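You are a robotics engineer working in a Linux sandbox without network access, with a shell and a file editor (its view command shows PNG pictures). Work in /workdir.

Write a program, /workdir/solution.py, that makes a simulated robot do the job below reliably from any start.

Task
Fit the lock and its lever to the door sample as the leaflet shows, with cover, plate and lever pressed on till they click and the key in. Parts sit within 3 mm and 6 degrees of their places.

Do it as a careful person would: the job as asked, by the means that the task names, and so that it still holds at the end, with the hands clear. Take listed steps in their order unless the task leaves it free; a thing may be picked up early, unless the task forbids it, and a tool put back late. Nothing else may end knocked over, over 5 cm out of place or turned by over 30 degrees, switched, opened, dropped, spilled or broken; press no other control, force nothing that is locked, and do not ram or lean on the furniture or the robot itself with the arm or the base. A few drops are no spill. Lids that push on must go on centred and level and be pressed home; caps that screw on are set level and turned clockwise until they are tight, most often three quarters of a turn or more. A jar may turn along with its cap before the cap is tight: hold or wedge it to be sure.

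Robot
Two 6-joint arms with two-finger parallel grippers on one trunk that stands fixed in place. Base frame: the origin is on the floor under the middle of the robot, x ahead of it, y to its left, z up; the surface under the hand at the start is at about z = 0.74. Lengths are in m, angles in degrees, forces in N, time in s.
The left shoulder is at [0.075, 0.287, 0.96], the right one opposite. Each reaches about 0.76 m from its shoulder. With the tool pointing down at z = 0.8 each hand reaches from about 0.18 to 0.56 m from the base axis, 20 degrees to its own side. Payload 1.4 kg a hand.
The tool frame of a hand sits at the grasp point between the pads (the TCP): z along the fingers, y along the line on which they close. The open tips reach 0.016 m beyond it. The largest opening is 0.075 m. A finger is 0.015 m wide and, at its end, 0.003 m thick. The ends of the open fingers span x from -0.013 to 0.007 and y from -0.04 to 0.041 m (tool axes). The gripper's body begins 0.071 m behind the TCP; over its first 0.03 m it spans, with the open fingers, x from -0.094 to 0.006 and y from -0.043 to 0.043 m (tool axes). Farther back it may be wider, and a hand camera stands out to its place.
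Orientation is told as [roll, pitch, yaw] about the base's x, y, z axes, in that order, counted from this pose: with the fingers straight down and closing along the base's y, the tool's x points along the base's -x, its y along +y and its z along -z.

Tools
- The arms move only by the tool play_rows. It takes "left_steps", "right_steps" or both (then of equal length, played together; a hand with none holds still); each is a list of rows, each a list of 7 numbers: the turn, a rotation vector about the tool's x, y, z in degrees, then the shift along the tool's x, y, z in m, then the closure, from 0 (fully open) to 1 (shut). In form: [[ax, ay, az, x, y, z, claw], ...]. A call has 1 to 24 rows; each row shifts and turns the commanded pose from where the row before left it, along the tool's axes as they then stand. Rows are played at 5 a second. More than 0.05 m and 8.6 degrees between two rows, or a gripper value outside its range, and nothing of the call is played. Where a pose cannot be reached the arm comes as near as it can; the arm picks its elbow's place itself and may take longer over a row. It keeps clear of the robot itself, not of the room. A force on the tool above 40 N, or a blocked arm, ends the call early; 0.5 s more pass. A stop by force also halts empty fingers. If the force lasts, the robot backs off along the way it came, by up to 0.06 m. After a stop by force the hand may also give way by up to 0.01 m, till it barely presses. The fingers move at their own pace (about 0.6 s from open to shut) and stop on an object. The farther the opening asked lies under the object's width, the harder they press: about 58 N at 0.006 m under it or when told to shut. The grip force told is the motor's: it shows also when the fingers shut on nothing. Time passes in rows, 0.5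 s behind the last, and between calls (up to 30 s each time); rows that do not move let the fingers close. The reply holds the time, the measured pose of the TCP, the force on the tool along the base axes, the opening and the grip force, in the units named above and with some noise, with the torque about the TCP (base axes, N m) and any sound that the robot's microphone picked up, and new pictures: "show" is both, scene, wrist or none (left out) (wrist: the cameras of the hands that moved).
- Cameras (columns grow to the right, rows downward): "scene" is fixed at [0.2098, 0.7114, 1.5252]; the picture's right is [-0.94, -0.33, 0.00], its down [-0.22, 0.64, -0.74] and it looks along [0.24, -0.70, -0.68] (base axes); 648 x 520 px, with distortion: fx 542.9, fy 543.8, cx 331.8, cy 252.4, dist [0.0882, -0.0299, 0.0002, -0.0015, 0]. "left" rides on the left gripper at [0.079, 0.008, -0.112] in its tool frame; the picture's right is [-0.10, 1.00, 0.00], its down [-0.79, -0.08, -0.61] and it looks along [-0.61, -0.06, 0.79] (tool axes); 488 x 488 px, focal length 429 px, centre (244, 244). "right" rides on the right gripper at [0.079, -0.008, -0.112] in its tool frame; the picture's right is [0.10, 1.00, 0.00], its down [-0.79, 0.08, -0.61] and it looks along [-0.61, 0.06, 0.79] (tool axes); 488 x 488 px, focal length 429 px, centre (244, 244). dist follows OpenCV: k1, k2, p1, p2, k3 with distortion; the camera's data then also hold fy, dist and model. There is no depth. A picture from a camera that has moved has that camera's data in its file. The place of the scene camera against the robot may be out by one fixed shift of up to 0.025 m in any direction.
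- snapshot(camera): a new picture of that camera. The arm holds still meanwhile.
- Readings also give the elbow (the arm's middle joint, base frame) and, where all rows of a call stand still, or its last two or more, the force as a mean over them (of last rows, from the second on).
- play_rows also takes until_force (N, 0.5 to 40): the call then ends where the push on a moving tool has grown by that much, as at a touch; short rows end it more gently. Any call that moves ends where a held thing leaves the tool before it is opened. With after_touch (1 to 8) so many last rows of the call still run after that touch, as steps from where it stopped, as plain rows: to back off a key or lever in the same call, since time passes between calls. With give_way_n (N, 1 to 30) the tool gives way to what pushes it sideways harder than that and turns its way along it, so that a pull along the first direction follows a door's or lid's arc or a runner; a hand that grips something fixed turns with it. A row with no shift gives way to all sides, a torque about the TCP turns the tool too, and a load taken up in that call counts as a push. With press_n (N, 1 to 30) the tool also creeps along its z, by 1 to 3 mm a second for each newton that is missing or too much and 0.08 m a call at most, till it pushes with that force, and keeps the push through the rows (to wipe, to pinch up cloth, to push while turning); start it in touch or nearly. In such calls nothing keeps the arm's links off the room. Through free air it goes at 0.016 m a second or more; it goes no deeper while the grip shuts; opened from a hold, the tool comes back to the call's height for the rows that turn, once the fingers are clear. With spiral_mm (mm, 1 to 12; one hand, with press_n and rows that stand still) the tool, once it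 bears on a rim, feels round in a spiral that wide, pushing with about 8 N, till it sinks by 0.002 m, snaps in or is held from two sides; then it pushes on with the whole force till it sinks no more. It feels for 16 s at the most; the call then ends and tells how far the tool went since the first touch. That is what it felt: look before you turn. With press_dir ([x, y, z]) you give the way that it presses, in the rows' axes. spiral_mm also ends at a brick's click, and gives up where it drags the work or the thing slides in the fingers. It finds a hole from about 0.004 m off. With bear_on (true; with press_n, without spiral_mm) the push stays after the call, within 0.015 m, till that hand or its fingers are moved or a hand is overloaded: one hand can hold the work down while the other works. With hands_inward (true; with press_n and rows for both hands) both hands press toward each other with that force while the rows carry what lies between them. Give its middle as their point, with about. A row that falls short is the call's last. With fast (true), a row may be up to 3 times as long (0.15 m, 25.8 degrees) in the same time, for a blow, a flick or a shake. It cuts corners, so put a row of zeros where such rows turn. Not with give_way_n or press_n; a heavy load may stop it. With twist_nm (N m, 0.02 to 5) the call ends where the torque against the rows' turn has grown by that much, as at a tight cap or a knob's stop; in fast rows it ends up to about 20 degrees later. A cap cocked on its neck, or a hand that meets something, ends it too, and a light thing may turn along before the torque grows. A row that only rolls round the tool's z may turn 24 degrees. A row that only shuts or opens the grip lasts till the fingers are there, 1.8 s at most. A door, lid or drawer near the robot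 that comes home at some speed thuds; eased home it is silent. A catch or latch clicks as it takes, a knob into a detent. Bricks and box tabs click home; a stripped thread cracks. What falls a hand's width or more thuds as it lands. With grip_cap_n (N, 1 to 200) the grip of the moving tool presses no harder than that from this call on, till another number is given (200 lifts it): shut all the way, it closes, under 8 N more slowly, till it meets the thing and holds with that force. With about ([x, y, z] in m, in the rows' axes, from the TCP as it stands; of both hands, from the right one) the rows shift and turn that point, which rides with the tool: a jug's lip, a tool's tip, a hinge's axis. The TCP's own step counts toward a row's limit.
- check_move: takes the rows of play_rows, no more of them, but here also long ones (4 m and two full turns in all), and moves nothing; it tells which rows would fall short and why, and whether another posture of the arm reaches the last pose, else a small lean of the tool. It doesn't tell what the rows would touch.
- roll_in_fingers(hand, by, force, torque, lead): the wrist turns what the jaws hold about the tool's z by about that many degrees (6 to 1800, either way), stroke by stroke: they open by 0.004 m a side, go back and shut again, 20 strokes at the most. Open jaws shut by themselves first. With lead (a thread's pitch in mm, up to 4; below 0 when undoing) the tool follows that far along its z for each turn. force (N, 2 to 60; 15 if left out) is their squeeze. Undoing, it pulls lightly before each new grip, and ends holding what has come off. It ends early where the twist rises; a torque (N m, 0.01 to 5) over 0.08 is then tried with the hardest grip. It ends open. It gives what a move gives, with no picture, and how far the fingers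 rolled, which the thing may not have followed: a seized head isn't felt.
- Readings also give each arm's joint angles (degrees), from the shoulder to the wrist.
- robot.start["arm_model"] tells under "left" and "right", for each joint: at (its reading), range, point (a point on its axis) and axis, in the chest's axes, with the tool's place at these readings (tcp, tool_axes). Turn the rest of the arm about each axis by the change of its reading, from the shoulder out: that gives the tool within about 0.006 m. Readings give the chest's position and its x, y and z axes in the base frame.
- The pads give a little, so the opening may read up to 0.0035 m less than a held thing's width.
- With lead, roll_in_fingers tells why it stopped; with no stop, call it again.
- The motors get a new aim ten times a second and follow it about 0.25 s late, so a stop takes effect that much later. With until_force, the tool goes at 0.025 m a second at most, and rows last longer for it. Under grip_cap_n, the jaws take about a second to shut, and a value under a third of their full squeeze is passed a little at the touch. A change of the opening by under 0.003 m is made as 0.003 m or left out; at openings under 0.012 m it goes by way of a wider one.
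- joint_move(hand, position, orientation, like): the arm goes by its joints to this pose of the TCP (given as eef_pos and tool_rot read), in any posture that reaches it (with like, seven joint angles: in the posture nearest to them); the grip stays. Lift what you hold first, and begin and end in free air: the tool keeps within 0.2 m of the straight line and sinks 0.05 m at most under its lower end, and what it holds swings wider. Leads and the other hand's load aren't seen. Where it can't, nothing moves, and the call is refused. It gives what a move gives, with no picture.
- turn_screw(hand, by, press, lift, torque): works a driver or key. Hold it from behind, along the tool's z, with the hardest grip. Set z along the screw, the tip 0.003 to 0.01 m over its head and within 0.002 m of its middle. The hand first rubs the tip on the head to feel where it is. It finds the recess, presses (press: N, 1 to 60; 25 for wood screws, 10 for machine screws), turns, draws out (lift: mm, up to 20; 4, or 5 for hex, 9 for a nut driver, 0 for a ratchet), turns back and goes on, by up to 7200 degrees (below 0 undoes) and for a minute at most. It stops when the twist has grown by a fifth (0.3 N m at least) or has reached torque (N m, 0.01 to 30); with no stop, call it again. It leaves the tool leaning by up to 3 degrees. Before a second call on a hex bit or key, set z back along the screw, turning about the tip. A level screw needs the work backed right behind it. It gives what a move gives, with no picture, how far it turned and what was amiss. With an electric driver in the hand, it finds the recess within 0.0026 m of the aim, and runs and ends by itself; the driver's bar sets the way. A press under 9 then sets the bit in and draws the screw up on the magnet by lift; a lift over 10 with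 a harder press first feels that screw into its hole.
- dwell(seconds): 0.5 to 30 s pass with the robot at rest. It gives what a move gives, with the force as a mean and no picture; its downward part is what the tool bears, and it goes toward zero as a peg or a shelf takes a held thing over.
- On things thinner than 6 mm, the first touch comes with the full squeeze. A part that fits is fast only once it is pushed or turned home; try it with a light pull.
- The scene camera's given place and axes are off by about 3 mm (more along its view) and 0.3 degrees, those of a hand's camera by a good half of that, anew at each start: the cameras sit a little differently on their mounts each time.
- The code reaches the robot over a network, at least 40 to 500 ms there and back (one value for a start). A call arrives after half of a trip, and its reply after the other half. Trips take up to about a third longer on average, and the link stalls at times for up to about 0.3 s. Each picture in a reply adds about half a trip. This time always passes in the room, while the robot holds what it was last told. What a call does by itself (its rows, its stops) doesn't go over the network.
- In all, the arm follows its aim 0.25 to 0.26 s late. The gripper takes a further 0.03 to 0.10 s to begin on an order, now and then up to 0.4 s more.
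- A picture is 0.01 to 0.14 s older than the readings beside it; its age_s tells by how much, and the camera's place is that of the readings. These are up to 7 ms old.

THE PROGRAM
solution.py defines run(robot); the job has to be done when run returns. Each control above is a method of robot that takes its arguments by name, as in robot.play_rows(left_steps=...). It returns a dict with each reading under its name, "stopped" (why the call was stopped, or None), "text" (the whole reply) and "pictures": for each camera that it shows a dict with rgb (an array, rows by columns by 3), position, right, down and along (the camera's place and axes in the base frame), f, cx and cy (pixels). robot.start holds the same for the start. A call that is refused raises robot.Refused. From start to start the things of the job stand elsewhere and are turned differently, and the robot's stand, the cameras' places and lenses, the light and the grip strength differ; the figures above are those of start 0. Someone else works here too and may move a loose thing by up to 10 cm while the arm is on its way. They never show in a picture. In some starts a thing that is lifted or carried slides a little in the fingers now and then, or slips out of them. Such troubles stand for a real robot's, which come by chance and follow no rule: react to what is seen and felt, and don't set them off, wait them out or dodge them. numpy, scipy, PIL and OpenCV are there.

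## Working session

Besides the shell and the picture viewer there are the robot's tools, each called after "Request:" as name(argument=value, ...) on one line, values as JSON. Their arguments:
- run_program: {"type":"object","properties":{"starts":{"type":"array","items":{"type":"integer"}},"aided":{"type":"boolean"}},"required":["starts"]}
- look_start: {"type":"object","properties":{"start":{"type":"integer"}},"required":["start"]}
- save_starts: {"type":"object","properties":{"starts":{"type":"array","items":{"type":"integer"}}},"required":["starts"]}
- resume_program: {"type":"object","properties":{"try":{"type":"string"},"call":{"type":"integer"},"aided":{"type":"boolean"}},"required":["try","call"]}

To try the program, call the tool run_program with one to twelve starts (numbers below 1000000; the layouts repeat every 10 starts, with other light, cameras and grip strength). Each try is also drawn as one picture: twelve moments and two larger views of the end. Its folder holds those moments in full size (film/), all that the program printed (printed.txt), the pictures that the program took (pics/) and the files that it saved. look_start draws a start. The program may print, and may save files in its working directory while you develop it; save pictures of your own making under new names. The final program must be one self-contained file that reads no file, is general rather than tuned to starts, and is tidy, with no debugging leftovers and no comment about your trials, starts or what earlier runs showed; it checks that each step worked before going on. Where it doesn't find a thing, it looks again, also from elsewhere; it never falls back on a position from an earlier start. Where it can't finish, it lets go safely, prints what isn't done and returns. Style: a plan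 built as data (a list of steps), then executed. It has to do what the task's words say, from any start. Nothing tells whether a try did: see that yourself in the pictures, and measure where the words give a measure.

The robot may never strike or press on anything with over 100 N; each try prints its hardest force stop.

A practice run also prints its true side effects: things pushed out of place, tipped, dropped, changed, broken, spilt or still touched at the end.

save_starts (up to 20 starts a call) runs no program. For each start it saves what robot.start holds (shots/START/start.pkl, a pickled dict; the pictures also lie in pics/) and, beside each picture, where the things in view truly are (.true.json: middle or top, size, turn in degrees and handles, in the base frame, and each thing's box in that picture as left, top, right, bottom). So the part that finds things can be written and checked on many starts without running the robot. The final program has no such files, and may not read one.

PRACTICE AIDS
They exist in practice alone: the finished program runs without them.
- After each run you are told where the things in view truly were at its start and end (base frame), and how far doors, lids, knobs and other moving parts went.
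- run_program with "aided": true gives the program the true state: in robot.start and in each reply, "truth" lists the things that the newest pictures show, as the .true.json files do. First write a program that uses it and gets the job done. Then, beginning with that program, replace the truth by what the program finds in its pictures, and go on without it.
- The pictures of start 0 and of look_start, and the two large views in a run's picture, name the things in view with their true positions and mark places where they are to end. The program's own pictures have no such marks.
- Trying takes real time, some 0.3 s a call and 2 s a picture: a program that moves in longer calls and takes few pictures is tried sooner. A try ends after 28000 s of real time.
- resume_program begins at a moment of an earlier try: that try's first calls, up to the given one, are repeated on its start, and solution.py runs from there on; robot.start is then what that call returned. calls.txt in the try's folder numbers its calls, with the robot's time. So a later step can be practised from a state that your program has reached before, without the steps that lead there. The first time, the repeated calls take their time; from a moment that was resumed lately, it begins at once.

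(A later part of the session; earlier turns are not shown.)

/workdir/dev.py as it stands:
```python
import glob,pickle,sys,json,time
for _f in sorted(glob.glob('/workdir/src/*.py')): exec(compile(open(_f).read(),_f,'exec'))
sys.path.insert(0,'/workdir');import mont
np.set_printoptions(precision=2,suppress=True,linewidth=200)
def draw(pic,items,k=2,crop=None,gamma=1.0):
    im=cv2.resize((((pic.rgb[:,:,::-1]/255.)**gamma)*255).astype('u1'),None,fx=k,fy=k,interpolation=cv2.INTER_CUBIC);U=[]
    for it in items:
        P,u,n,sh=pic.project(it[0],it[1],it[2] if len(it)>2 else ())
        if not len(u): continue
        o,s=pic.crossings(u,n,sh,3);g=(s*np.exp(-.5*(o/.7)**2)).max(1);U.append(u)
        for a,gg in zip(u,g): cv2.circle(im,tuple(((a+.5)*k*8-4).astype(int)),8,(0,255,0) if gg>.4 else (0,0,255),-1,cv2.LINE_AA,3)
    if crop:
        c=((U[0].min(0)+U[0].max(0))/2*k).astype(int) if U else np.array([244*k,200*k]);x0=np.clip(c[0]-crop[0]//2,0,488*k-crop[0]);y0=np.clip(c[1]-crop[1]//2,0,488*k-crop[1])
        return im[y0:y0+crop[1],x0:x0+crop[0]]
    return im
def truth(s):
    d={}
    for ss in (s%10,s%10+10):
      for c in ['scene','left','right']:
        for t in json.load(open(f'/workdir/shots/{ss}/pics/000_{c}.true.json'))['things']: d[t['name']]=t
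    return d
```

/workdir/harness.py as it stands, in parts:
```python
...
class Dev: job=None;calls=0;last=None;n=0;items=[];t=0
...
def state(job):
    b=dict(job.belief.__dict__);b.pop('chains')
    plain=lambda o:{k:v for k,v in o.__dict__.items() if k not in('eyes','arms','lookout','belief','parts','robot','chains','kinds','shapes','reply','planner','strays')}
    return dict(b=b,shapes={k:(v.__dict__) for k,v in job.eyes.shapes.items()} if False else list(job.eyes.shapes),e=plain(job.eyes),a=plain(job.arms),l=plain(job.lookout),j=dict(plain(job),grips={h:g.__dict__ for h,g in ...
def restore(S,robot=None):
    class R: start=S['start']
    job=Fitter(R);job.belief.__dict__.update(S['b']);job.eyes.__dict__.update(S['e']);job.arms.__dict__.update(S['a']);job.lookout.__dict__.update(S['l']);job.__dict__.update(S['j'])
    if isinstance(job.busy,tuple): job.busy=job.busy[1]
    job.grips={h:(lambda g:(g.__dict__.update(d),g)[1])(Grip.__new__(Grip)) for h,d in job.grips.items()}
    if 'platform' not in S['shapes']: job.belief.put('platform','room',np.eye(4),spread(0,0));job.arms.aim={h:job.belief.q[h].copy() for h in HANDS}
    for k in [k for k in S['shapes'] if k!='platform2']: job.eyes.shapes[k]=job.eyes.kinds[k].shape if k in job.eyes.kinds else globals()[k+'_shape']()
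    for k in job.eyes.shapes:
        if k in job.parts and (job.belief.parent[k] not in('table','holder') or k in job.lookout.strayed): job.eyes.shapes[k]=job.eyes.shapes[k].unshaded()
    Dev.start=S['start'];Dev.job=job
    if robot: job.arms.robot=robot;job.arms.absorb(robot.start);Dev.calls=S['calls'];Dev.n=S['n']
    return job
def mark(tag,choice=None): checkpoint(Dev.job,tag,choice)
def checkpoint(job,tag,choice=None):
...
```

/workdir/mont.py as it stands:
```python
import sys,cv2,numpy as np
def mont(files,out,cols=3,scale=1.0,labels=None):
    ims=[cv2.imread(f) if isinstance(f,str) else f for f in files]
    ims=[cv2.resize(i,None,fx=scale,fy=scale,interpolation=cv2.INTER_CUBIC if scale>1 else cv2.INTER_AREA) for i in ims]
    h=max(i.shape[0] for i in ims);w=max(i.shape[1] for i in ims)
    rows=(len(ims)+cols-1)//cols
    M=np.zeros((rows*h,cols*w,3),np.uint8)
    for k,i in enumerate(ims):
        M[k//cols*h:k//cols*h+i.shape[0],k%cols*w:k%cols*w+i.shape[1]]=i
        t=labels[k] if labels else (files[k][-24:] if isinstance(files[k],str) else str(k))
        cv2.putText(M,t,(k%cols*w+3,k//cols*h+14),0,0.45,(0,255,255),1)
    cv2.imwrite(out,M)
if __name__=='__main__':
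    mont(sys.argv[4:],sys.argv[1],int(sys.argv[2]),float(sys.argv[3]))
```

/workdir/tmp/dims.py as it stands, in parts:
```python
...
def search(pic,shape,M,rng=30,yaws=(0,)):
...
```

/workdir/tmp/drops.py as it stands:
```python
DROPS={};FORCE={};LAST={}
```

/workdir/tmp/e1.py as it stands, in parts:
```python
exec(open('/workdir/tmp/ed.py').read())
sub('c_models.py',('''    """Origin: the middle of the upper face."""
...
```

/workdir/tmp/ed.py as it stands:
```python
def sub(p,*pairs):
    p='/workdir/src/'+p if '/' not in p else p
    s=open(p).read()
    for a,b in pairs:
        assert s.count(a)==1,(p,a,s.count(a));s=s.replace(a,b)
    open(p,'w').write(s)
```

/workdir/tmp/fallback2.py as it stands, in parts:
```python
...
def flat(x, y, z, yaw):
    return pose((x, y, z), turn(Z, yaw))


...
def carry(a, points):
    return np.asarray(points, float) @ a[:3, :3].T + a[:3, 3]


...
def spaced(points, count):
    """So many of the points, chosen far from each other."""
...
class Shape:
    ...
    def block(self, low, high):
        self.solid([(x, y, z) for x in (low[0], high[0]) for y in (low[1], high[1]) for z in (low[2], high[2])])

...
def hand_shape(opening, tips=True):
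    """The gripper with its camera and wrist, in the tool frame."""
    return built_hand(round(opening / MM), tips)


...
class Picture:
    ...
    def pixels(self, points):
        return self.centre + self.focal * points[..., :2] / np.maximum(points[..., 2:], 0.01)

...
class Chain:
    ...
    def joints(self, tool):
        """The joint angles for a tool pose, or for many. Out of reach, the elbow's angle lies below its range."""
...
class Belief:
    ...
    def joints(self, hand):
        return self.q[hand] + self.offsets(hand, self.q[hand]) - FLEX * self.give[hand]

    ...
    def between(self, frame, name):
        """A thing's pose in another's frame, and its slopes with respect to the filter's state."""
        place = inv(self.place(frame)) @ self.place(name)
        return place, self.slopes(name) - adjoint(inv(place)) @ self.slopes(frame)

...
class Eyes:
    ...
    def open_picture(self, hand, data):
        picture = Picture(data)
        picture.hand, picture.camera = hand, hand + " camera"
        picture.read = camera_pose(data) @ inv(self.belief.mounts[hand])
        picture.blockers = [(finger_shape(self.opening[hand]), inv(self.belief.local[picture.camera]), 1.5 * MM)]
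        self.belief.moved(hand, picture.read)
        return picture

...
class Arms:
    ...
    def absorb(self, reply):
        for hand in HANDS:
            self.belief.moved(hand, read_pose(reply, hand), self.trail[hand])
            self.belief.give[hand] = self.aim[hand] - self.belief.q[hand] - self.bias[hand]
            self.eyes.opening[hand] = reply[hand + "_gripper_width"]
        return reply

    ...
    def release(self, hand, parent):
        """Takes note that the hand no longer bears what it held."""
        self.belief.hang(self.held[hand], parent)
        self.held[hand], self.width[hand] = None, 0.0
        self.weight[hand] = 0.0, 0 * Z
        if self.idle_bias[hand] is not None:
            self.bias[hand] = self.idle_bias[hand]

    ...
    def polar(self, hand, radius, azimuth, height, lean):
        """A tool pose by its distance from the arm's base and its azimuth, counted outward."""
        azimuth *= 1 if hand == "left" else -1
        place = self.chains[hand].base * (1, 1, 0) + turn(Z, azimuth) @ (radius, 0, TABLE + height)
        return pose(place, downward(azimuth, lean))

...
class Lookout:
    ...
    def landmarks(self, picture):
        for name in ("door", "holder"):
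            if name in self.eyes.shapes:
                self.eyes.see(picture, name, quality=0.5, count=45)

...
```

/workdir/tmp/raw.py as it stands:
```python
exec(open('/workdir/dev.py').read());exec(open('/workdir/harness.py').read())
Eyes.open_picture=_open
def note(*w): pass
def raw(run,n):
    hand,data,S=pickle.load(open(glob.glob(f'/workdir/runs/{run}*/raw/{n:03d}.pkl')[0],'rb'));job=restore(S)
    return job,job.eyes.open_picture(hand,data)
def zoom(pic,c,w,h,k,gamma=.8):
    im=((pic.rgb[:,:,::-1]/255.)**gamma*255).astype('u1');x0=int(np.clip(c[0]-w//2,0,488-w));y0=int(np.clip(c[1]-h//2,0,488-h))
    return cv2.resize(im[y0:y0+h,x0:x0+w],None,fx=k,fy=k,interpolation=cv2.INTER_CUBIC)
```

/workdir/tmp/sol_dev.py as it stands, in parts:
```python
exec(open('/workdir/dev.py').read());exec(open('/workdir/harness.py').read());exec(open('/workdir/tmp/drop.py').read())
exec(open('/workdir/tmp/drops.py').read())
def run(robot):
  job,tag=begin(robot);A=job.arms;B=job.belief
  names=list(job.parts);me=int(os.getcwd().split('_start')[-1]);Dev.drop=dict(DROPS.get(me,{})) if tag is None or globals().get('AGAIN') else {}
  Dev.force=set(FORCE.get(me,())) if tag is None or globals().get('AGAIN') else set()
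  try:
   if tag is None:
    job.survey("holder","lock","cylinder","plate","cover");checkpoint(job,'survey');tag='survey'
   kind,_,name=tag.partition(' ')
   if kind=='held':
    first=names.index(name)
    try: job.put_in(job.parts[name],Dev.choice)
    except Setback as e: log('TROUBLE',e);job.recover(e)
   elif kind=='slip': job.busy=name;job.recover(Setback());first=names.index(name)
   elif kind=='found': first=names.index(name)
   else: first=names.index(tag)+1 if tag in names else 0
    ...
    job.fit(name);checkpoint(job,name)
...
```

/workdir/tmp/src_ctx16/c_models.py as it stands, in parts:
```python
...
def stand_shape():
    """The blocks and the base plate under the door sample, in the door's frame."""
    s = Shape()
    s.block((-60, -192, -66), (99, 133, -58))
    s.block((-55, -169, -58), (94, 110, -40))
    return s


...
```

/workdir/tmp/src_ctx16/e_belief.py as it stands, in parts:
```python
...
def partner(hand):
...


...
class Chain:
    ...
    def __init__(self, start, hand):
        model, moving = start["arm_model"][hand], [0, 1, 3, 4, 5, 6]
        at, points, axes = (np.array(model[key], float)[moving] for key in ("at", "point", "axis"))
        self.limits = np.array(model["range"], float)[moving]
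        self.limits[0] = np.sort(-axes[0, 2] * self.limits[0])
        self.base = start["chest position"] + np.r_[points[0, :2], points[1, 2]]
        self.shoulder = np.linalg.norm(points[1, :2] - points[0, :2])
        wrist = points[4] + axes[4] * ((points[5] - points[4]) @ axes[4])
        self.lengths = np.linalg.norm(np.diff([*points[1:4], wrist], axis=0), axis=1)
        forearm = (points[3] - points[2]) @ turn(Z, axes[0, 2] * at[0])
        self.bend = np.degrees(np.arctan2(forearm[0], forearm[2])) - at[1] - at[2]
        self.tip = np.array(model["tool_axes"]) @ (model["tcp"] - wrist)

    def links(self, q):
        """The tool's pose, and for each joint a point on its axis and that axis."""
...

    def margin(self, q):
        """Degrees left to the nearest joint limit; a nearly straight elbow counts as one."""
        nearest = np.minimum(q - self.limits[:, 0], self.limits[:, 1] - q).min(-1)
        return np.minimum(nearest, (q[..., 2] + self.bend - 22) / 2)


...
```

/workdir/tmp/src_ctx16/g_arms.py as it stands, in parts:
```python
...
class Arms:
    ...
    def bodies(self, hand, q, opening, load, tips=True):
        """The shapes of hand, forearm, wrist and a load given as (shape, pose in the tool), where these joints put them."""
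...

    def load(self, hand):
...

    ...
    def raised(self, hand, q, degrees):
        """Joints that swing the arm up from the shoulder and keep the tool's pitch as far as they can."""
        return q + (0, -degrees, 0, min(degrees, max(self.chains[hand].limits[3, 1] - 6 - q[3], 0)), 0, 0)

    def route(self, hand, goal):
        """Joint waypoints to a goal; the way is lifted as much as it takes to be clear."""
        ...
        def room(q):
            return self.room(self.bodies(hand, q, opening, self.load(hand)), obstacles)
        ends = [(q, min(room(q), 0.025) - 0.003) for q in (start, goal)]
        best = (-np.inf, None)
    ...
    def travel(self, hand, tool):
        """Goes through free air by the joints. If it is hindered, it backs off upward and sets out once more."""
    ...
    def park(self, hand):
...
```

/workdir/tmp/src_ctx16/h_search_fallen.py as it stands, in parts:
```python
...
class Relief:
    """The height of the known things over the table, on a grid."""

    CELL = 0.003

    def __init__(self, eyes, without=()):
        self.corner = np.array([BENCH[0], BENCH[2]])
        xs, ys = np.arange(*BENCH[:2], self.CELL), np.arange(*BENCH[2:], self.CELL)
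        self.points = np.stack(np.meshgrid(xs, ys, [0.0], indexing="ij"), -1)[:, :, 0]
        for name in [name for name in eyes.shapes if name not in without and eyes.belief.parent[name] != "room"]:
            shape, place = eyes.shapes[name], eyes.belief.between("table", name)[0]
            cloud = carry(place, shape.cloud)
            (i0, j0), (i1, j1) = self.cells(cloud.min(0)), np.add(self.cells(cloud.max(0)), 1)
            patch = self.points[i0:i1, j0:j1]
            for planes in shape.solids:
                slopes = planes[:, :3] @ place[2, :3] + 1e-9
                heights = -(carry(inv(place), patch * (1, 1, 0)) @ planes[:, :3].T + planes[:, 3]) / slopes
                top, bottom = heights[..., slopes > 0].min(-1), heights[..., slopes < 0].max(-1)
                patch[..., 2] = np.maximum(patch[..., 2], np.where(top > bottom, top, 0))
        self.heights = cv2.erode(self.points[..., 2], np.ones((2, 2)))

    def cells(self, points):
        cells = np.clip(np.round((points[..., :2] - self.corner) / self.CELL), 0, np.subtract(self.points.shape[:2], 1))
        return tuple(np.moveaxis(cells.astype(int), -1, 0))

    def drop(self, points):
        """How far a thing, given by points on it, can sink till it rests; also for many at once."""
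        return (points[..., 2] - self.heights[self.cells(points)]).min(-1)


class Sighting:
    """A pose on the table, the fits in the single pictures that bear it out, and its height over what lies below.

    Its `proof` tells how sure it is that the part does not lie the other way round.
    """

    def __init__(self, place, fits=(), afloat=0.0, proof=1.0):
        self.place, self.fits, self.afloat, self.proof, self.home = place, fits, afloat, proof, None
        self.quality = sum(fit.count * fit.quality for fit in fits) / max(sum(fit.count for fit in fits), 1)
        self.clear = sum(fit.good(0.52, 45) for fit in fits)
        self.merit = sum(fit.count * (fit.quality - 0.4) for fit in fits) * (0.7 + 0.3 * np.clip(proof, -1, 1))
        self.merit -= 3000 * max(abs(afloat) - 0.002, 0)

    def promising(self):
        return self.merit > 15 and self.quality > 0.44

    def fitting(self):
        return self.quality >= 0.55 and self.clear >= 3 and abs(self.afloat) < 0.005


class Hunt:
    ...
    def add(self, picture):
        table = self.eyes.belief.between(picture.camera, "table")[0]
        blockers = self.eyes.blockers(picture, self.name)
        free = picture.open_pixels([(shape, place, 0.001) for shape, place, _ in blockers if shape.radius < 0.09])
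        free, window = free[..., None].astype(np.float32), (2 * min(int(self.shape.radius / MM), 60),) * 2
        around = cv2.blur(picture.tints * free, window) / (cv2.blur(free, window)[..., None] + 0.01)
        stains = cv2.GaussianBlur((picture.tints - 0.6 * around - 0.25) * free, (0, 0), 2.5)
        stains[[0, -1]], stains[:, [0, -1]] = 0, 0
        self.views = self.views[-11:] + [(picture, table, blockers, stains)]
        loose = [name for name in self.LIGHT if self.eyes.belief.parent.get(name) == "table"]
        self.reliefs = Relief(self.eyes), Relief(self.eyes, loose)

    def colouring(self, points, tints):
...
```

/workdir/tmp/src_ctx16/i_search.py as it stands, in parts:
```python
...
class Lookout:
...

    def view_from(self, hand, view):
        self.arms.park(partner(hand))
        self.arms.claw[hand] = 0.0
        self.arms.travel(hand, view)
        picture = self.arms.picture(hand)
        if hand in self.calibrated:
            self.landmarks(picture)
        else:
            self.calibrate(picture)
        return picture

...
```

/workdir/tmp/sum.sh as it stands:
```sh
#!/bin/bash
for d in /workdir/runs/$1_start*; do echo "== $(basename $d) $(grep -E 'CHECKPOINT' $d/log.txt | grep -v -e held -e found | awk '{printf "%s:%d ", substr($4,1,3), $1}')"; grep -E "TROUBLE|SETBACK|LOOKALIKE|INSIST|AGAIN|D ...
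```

```bash
cd /workdir && cat tmp/ed.py && cat > tmp/e30.py <<'EOF'
exec(open('/workdir/tmp/ed.py').read())
sub('src/e_belief.py',
("""        self.tip = np.array(model["tool_axes"]) @ (model["tcp"] - wrist)
""","""        self.tip = np.array(model["tool_axes"]) @ (model["tcp"] - wrist)
        self.hand = spaced(hand_shape(0.075).cloud, 60) + self.tip
"""),
('''    def margin(self, q):
        """Degrees left to the nearest joint limit; a nearly straight elbow counts as one."""
        nearest = np.minimum(q - self.limits[:, 0], self.limits[:, 1] - q).min(-1)
        return np.minimum(nearest, (q[..., 2] + self.bend - 22) / 2)
''','''    def leeway(self, q):
        """The room between the hand and its own arm's base and upper link, which matters once the elbow is folded."""
        room, folded = np.ones(q.shape[:-1]), q[..., 2] > 115
        if folded.any():
            q = q[folded]
            angles = np.radians(np.cumsum(q[:, 1:4], axis=1) + (0, self.bend, 0))
            links = np.sin(angles)[..., None] * X + np.cos(angles)[..., None] * Z
            axes = Rotation.from_euler("YXZ", np.c_[np.degrees(angles[:, 2]), 90 - q[:, 4], -q[:, 5]], degrees=True)
            points = self.hand @ axes.inv().as_matrix() + (self.lengths @ links)[:, None]
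            upper = np.linalg.norm(np.cross(points, links[:, :1]), axis=-1) - 0.04
            base = np.hypot(np.hypot(points[..., 0] + self.shoulder, points[..., 1]), np.maximum(points[..., 2] - 0.01, 0))
            room[folded] = np.minimum(upper, base - 0.062).min(1)
        return room

    def margin(self, q):
        """Degrees left to the nearest joint limit; a nearly straight elbow and a hand at its own arm count as such."""
        nearest = np.minimum(q - self.limits[:, 0], self.limits[:, 1] - q).min(-1)
        return np.minimum(np.minimum(nearest, (q[..., 2] + self.bend - 22) / 2), self.leeway(q) / 0.002)
'''))
sub('src/g_arms.py',
('''        """Joints that swing the arm up from the shoulder and keep the tool's pitch as far as they can."""
        return q + (0, -degrees, 0, min(degrees, max(self.chains[hand].limits[3, 1] - 6 - q[3], 0)), 0, 0)
''','''        """Joints that swing the arm up, a folded one more at the elbow, and keep the tool's pitch as far as they can."""
        elbow = degrees * np.clip((q[2] - 100) / 60, 0, 0.7)
        return q + (0, elbow - degrees, -elbow, min(degrees, max(self.chains[hand].limits[3, 1] - 6 - q[3], 0)), 0, 0)
'''),
("""            return self.room(self.bodies(hand, q, opening, self.load(hand)), obstacles)
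""","""            own = self.chains[hand].leeway(q) + 0.014
            return min(self.room(self.bodies(hand, q, opening, self.load(hand)), obstacles), own)
"""))
sub('src/i_search.py',
('''    def view_from(self, hand, view):
        self.arms.park(partner(hand))
        self.arms.claw[hand] = 0.0
        self.arms.travel(hand, view)
        picture''','''    def view_from(self, hand, view):
        """Takes a picture from a viewpoint, or from as far as the hand gets on its way there."""
        with suppress(Setback):
            self.arms.park(partner(hand))
            self.arms.claw[hand] = 0.0
            self.arms.travel(hand, view)
        picture'''))
sub('src/h_search_fallen.py',
("""        self.heights = cv2.erode(self.points[..., 2], np.ones((2, 2)))
""","""        self.heights = cv2.erode(self.points[..., 2], np.ones((inset, inset)))
"""),
('''    """The height of the known things over the table, on a grid."""

    CELL = 0.003

    def __init__(self, eyes, without=()):''','''    """The height of the known things over the table, on a grid. They count as narrower by `inset` cells, less one."""

    CELL = 0.003

    def __init__(self, eyes, without=(), inset=2):'''),
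("""        self.reliefs = Relief(self.eyes), Relief(self.eyes, loose)
""","""        self.reliefs = Relief(self.eyes), Relief(self.eyes, loose), Relief(self.eyes, inset=5)
"""),
("""        self.place, self.fits, self.afloat, self.proof, self.home = place, fits, afloat, proof, None
""","""        self.place, self.fits, self.proof, self.home = place, fits, proof, None
"""),
("""        self.merit -= 3000 * max(abs(afloat) - 0.002, 0)
""","""        self.merit -= 3000 * max(abs(afloat) - 0.002, 0)
        self.afloat = 0.0 if abs(afloat) > 0.005 and self.quality > 0.66 and self.clear >= 4 else afloat
"""),
("""    Its `proof` tells how sure it is that the part does not lie the other way round.
""","""    Very clear fits overrule that height. The `proof` tells how sure it is that the part does not lie the other way round.
"""))
EOF
python tmp/e30.py && cat > tmp/t23.py <<'EOF'
exec(open('/workdir/tmp/t22.py').read().split("print(coll")[0])
good=[];bad=[]
for h,w,t in D:
    C=A.chains[h]
    if 'every' in t: good.append(C.leeway(w[-1])/MM)
    else:
        k=int(re.search(r'row (\d)',t).group(1));bad.append(C.leeway(w[k])/MM);good.append(C.leeway(w[k-1])/MM)
print(np.sort(np.round(bad)));print(np.sort(np.round(good))[:70])
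C=A.chains['right']
print(C.leeway(np.array([[25.27,-37.68,138.07,78.51,104.74,-66.57],[17.7,-73.8,130.2,85.3,100.9,-43.2],[ 25,-2,138,51,104,-65],[ -4,-8,139,49,90,85],[ -4,-8,139,49,90,0]]))/MM)
Q=np.array([w[-1] for h,w,t in D]);L=C.leeway(Q);print('least leeway with J3<125',L[Q[:,2]<125].min())
import time;t=time.time()
for q in Q: C.margin(q)
print((time.time()-t)/len(Q))
print(C.margin(Q.reshape(3,300,6)).shape)
A.belief.q['right']=np.array([25.,-3,138,53,105,-66]);print(np.round(A.route('right',np.array([-4.,-8,139,49,90,85]))))
EOF
python tmp/t23.py; python tmp/t21.py | grep -v true | cut -c1-130
```

```text
def sub(p,*pairs):
    p='/workdir/src/'+p if '/' not in p else p
    s=open(p).read()
    for a,b in pairs:
        assert s.count(a)==1,(p,a,s.count(a));s=s.replace(a,b)
    open(p,'w').write(s)
[-29. -23. -22. -19. -18. -18. -16. -14. -14. -13. -13. -12. -11. -11. -11. -11.  -9.  -9.  -8.  -8.  -7.  -6.  -5.  -5.  -4.  -4.  -4.  -2.  -2.  -1.  -0.]
[-26. -22. -20. -15. -13. -12. -12. -11. -10. -10. -10.  -9.  -7.  -6.  -6.  -4.  -4.  -4.  -4.  -3.  -2.  -2.  -2.  -1.  -1.  -1.  -1.   0.   0.   1.   1.   1.   1.   1.   2.   2.   3.   3.   3.   4.   4.   4.   5.   5.   5.   6.   6.   6.   8.
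   8.   8.   8.   9.  10.  11.  11.  12.  12.  12.  12.  13.  13.  13.  13.  15.  15.  15.  15.  16.  16.]
[  4.5  -11.73  74.    80.45   1.08]
least leeway with J3<125 0.01554778586132917
6.958431667751736e-05
(3, 300)
[[ 24.  -3. 138.  51. 104. -65.]
 [ 24.  -6. 132.  60. 104. -65.]
 [ -4. -11. 133.  58.  90.  85.]
 [ -4.  -8. 139.  49.  90.  85.]]
/057_left.json [425.59 -50.79   9.03] [-0.06 -0.    1.  ] 5.945808986625087 merit 381 q 0.74 clear 3 afloat -9.3 [(402, np.float64
067_right.json [425.63 -50.85   8.92] [-0.05 -0.    1.  ] 5.9257179919941345 merit 671 q 0.75 clear 5 afloat 0.0 [(402, np.float64
/073_left.json [425.71 -50.91   8.7 ] [-0.04 -0.    1.  ] 5.919324557532901 merit 776 q 0.73 clear 6 afloat 0.0 [(439, np.float64(
081_right.json [425.63 -50.94   8.88] [-0.04  0.    1.  ] 5.839833014426558 merit 814 q 0.75 clear 6 afloat 0.0 [(325, np.float64(
```

```bash
cd /workdir && python mont.py tmp/m.png 3 1.0 runs/075_start146/pics/{067_right,071_left,078_right,036_left,128_left,126_left}.png
```

```text
(no output)
```

View /workdir/tmp/m.png

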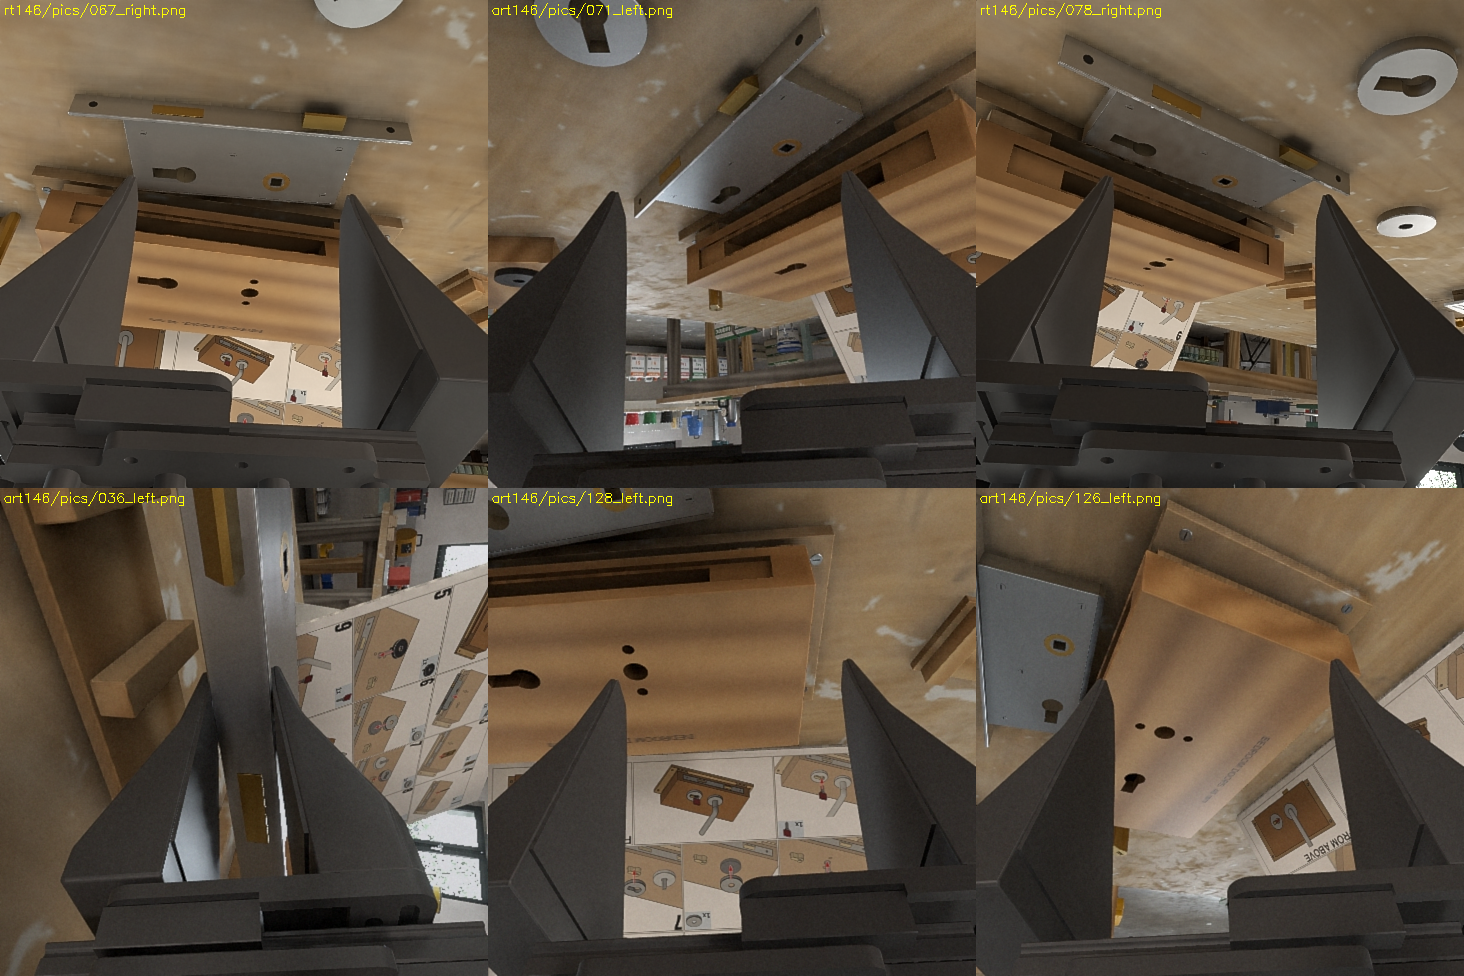

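```bash
cd /workdir && cat > tmp/t24.py <<'EOF'
import sys,json
exec(open('/workdir/tmp/raw.py').read())
job,p=raw('076_start146',13);L=job.lookout;A=job.arms;B=job.belief;E=job.eyes
A.release('left','table');E.shapes.pop('lock');E.opening={h:.075 for h in HANDS}
def note(*w): pass
ims=[]
lo,hi=eval(sys.argv[1])
for n in ('067_right','128_left','126_left','113_right'):
    f=f'runs/075_start146/pics/{n}.json'
    d=json.load(open(f));d={a:np.array(b) if isinstance(b,list) else b for a,b in d.items()};d['rgb']=cv2.imread(f[:-4]+'png')[:,:,::-1].copy()
    h=f.split('_')[-1][:-5];B.q[partner(h)]=A.chains[partner(h)].joints(A.polar(partner(h),*A.HOME));B.give={x:np.zeros(6) for x in HANDS}
    p=E.open_picture(h,d);L.landmarks(p)
    im=cv2.resize(((p.rgb[:,:,::-1]/255.)**.65*255).astype('u1'),None,fx=1.6,fy=1.6,interpolation=cv2.INTER_CUBIC)
    T=B.between(p.camera,'door')[0]
    for z in (lo[2],hi[2]):
        c=np.array([(lo[0],lo[1],z),(hi[0],lo[1],z),(hi[0],hi[1],z),(lo[0],hi[1],z),(lo[0],lo[1],z)])*MM
        for a,b in zip(c,c[1:]):
            for u in p.pixels(carry(T,np.linspace(a,b,25))): cv2.circle(im,tuple(int(v) for v in np.round((u+.5)*1.6-.5)),1,(0,255,0) if z==hi[2] else (0,0,255),-1)
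    ims.append(im[:480])
cv2.imwrite('tmp/m.png',np.vstack([np.hstack(ims[:2]),np.hstack(ims[2:])]))
EOF
python tmp/t24.py "(-51,-190,-65.5),(95,130,-57.5)"
```

```text
(no output)
```

View /workdir/tmp/m.png

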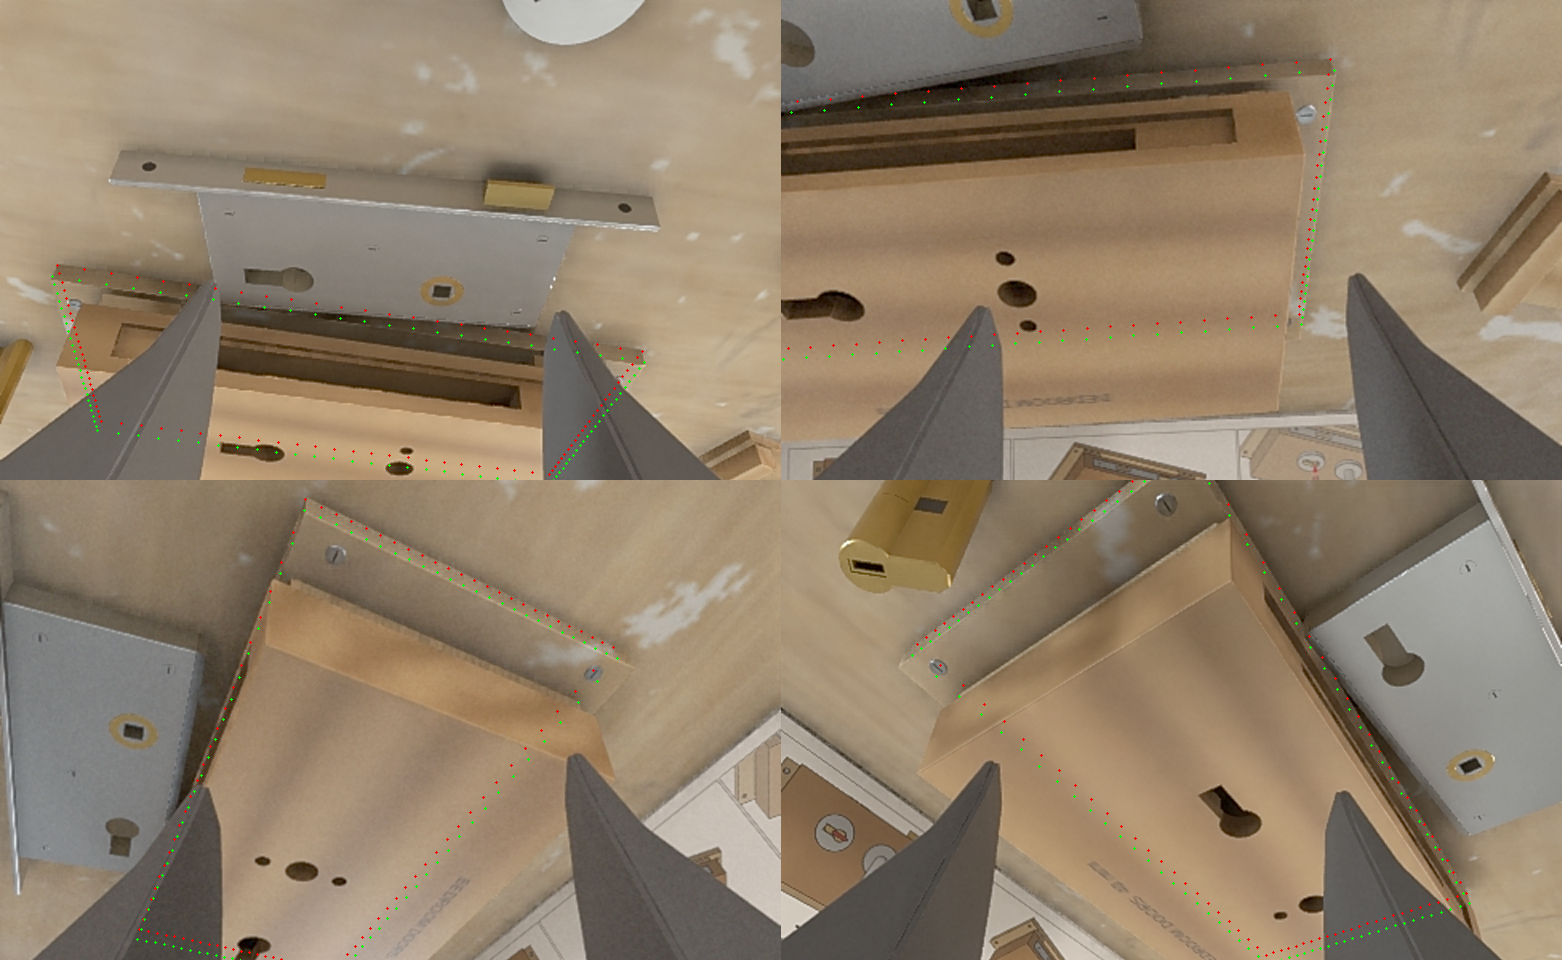

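```bash
cd /workdir && cat > tmp/e31.py <<'EOF'
exec(open('/workdir/tmp/ed.py').read())
sub('src/c_models.py',("s.block((-60, -192, -66), (99, 133, -58))","s.block((-51, -190, -66), (108, 130, -57.5))"),("s.block((-55, -169, -58), (94, 110, -40))","s.block((-47, -167, -58), (94, 107, -40))"))
sub('src/e_belief.py',("base - 0.062","base - 0.066"))
EOF
python tmp/e31.py; python tmp/t21.py | grep -v true | cut -c1-110; cat tmp/drop.py; cat > tmp/t25.py <<'EOF'
exec(open('/workdir/tmp/raw.py').read())
S=pickle.load(open('runs/076_start146/ck_35.pkl','rb'));job=restore(S);A=job.arms;B=job.belief
A.release('left','table');B.local['lock']=flat(.45,-.03,.06,3)
S=state(job);S['tag']='slip lock';S['choice']=None;S['calls']=32;S['rebase']=True
pickle.dump(S,open('runs/075_start146/ck_32.pkl','wb'))
EOF
python tmp/t25.py; echo 075_start146/ck_32.pkl >> resume.txt
python - <<'EOF'
s=open('/workdir/harness.py').read()
s=s.replace("Dev.calls=S['calls'];Dev.n=S['n']\n","Dev.calls=S['calls'];Dev.n=S['n']\n    if robot and S.get('rebase'): job.arms.aim['left']=job.belief.q['left'].copy();job.arms.absorb(robot.start)\n")
open('/workdir/harness.py','w').write(s)
EOF
echo "DROPS={};FORCE={};LAST={146:'lock',141:'cylinder'}" > tmp/drops.py; cp tmp/sol_dev.py solution.py
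```

```text
/057_left.json [425.6  -50.76   8.94] [-0.06 -0.    1.  ] 5.9398635276119744 merit 408 q 0.73 clear 3 afloat -
067_right.json [425.61 -50.84   8.96] [-0.05 -0.    1.  ] 5.899723556831944 merit 701 q 0.75 clear 5 afloat -0
/073_left.json [425.72 -50.88   8.67] [-0.04  0.    1.  ] 5.918454207289781 merit 801 q 0.73 clear 6 afloat -0
081_right.json [425.64 -50.92   8.86] [-0.04  0.    1.  ] 5.849623411614727 merit 838 q 0.74 clear 6 afloat -0
# dev hook: lets go of a held part at a given row of its next travel
Dev.drop={}
_follow=Arms.follow
def follow(A,hand,path,*a,**k):
    name=A.held[hand]
    if name in Dev.drop and len(path)>8 and sys._getframe(1).f_code.co_name=='travel':
        row=min(Dev.drop.pop(name),len(path)-3);send=A.robot.play_rows;aims=[]
        class R:
            def __getattr__(s,k): return getattr(robot,k)
            def play_rows(s,**kw):
                rows=[list(r) for r in kw[hand+'_steps']]
                for r in rows[row-1:]: r[6]=max(0,1-(A.width[hand]+.03)/.075)
                r=send(**{hand+'_steps':rows});r['stopped']='the thing left the tool';log('DROP',name,row);return r
        robot=A.robot;A.robot=R()
        try: return _follow(A,hand,path[:row+1],*a,**k)
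        finally: A.robot=robot
    return _follow(A,hand,path,*a,**k)
Arms.follow=follow
Dev.force=set()
_put=Fitter.put_in
def put_in(job,part,choice):
    if part.name in Dev.force: Dev.force.discard(part.name);raise Setback('forced lay-down')
    return _put(job,part,choice)
Fitter.put_in=put_in
Dev.nodrag=0
_relay=Planner.relay
def relay(P,part,firsts,may_return=True):
    if Dev.nodrag and not any(P.arms.held.values()) and may_return: Dev.nodrag-=1;return None
    return _relay(P,part,firsts,may_return)
Planner.relay=relay
```

Request:
resume_program(try="075_start146", call=32)

```text
start 146: the program ran to its end; ended at 346 s after 101 calls; force stops 0; side effects: none; picture: runs/079_start146/film.png
truly, at the start (base frame, m): mortise lock middle [0.589, 0.288, 0.771], turned -108.0 degrees; lock cylinder middle [0.559, -0.255, 0.774], turned 136.0 degrees; square spindle middle [0.29, -0.372, 0.791], turned -62.0 degrees; handle rose middle [0.359, -0.352, 0.769], turned -62.0 degrees; door key middle [0.354, -0.491, 0.772], turned -62.0 degrees; rose cover middle [0.39, 0.169, 0.745], turned -144.0 degrees; keyhole plate middle [0.293, -0.012, 0.744], turned -53.0 degrees; door lever middle [0.457, -0.436, 0.798], turned -62.0 degrees; fittings holder middle [0.361, -0.419, 0.768], turned -62.0 degrees
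truly, at the end (base frame, m): mortise lock middle [0.51, -0.056, 0.786], turned -90.0 degrees; lock cylinder middle [0.559, -0.255, 0.774], turned 136.0 degrees; square spindle middle [0.29, -0.372, 0.791], turned -62.0 degrees; handle rose middle [0.359, -0.352, 0.769], turned -62.0 degrees; door key middle [0.354, -0.491, 0.772], turned -62.0 degrees; rose cover middle [0.39, 0.169, 0.745], turned -144.0 degrees; keyhole plate middle [0.293, -0.012, 0.744], turned -53.0 degrees; door lever middle [0.457, -0.436, 0.798], turned -62.0 degrees; fittings holder middle [0.361, -0.419, 0.768], turned -62.0 degrees; drain grate middle [0.431, 0.485, 0.76], turned -90.0 degrees; grate rest middle [0.431, 0.485, 0.749], turned -90.0 degrees; dip tube middle [0.535, 0.482, 0.761], turned -90.0 degrees; drain frame middle [0.435, 0.615, 0.76], turned -90.0 degrees; trap cup middle [0.542, 0.565, 0.772], turned -90.0 degrees
```

Request:
run_program(starts=[141])

```text
start 141: the program ran to its end; ended at 316 s after 127 calls; force stops 0; side effects: none; picture: runs/080_start141/film.png
truly, at the start (base frame, m): mortise lock middle [0.623, 0.281, 0.771], turned -62.0 degrees; lock cylinder middle [0.251, -0.301, 0.774], turned -180.0 degrees; square spindle middle [0.43, -0.368, 0.791], turned -65.0 degrees; handle rose middle [0.5, -0.352, 0.769], turned -65.0 degrees; door key middle [0.487, -0.49, 0.772], turned -65.0 degrees; rose cover middle [0.338, -0.006, 0.745], turned 15.0 degrees; keyhole plate middle [0.376, 0.243, 0.744], turned 157.0 degrees; door lever middle [0.593, -0.441, 0.798], turned -65.0 degrees; fittings holder middle [0.498, -0.419, 0.768], turned -65.0 degrees
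truly, at the end (base frame, m): mortise lock middle [0.509, -0.055, 0.786], turned -90.0 degrees; lock cylinder middle [0.53, -0.105, 0.786], turned -89.0 degrees; square spindle middle [0.43, -0.368, 0.791], turned -65.0 degrees; handle rose middle [0.5, -0.352, 0.769], turned -65.0 degrees; door key middle [0.487, -0.49, 0.772], turned -65.0 degrees; keyhole plate middle [0.376, 0.243, 0.744], turned 157.0 degrees; door lever middle [0.593, -0.441, 0.798], turned -65.0 degrees; drain grate middle [0.431, 0.485, 0.76], turned -90.0 degrees; grate rest middle [0.431, 0.485, 0.749], turned -90.0 degrees; fittings holder middle [0.498, -0.419, 0.768], turned -65.0 degrees; dip tube middle [0.535, 0.482, 0.761], turned -90.0 degrees
```

```bash
cd /workdir; bash tmp/sum.sh 079 12 160; bash tmp/sum.sh 080 12 160; grep -E "cylinder|TAKE" runs/080_start141/log.txt | cut -c1-120 | head -24
```

```text
== 079_start146 loc:335 
142.9 HUNT lock [425.7 -51. 8.8] [-0.5 -0. 10. ] merit 426 q 0.73 clear 3 afloat -0.6 proof 1.0 None
149.3 RAKE lock right -8.63209618319543 [-30.6 -25.7 0. ] [ -0.5 0.7 -10. ]
179.2 TROUBLE the lock could not be fitted from where it lay
208.4 HUNT lock [404.4 -62.7 8.9] [-0.5 0. 10. ] merit 376 q 0.71 clear 3 afloat -0.6 proof 1.0 None
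345.5 DONE
== 080_start141 sur:182 loc:246 cyl:310 
315.5 DONE
180.0   pic 19 r cylinder 0.62/214/0.82 s-1 NEW
190.0 TAKE lock left 20.44297571333658 [ 9.6  0.7 -2.7] 0.02012586559517347
255.6 TAKE cylinder right 16.62636428437317 [ 4.2  0.  -9.1] 0.033
260.1   pic 27 r cylinder 0.65/161/0.86 s11 [ 0.5 -0.8 -0.5 -0.4  0.3 -0.7]
263.3   pic 28 r cylinder 0.65/200/0.72 s5 [ 0.7  0.4 -0.8 -0.2  0.1 -0.1]
268.3   pic 29 r cylinder 0.65/200/0.66 s4 [ 0.9  0.4 -0.7 -0.1  0.2 -0.1]
272.9   pic 30 r cylinder 0.71/178 s0 [ 1.2  0.1 -0.1  0.1  0.3 -0. ]
274.5 CHECKPOINT 100 held cylinder
281.7   pic 31 r cylinder 0.69/178 s5 [-0.4 -0.1 -0.   0.1 -0.5 -0.4]
285.8   pic 32 r cylinder 0.67/178 s2 [-0.4 -0.   0.   0.  -0.2 -0.1]
288.9   pic 33 r cylinder 0.70/178 s1 [-0.3  0.   0.1 -0.   0.  -0.2]
309.0   pic 34 r cylinder 0.54/90 s2 [-0.3 -0.2 -0.4 -0.5 -0.3 -0.3]
310.6 CHECKPOINT 126 cylinder
```

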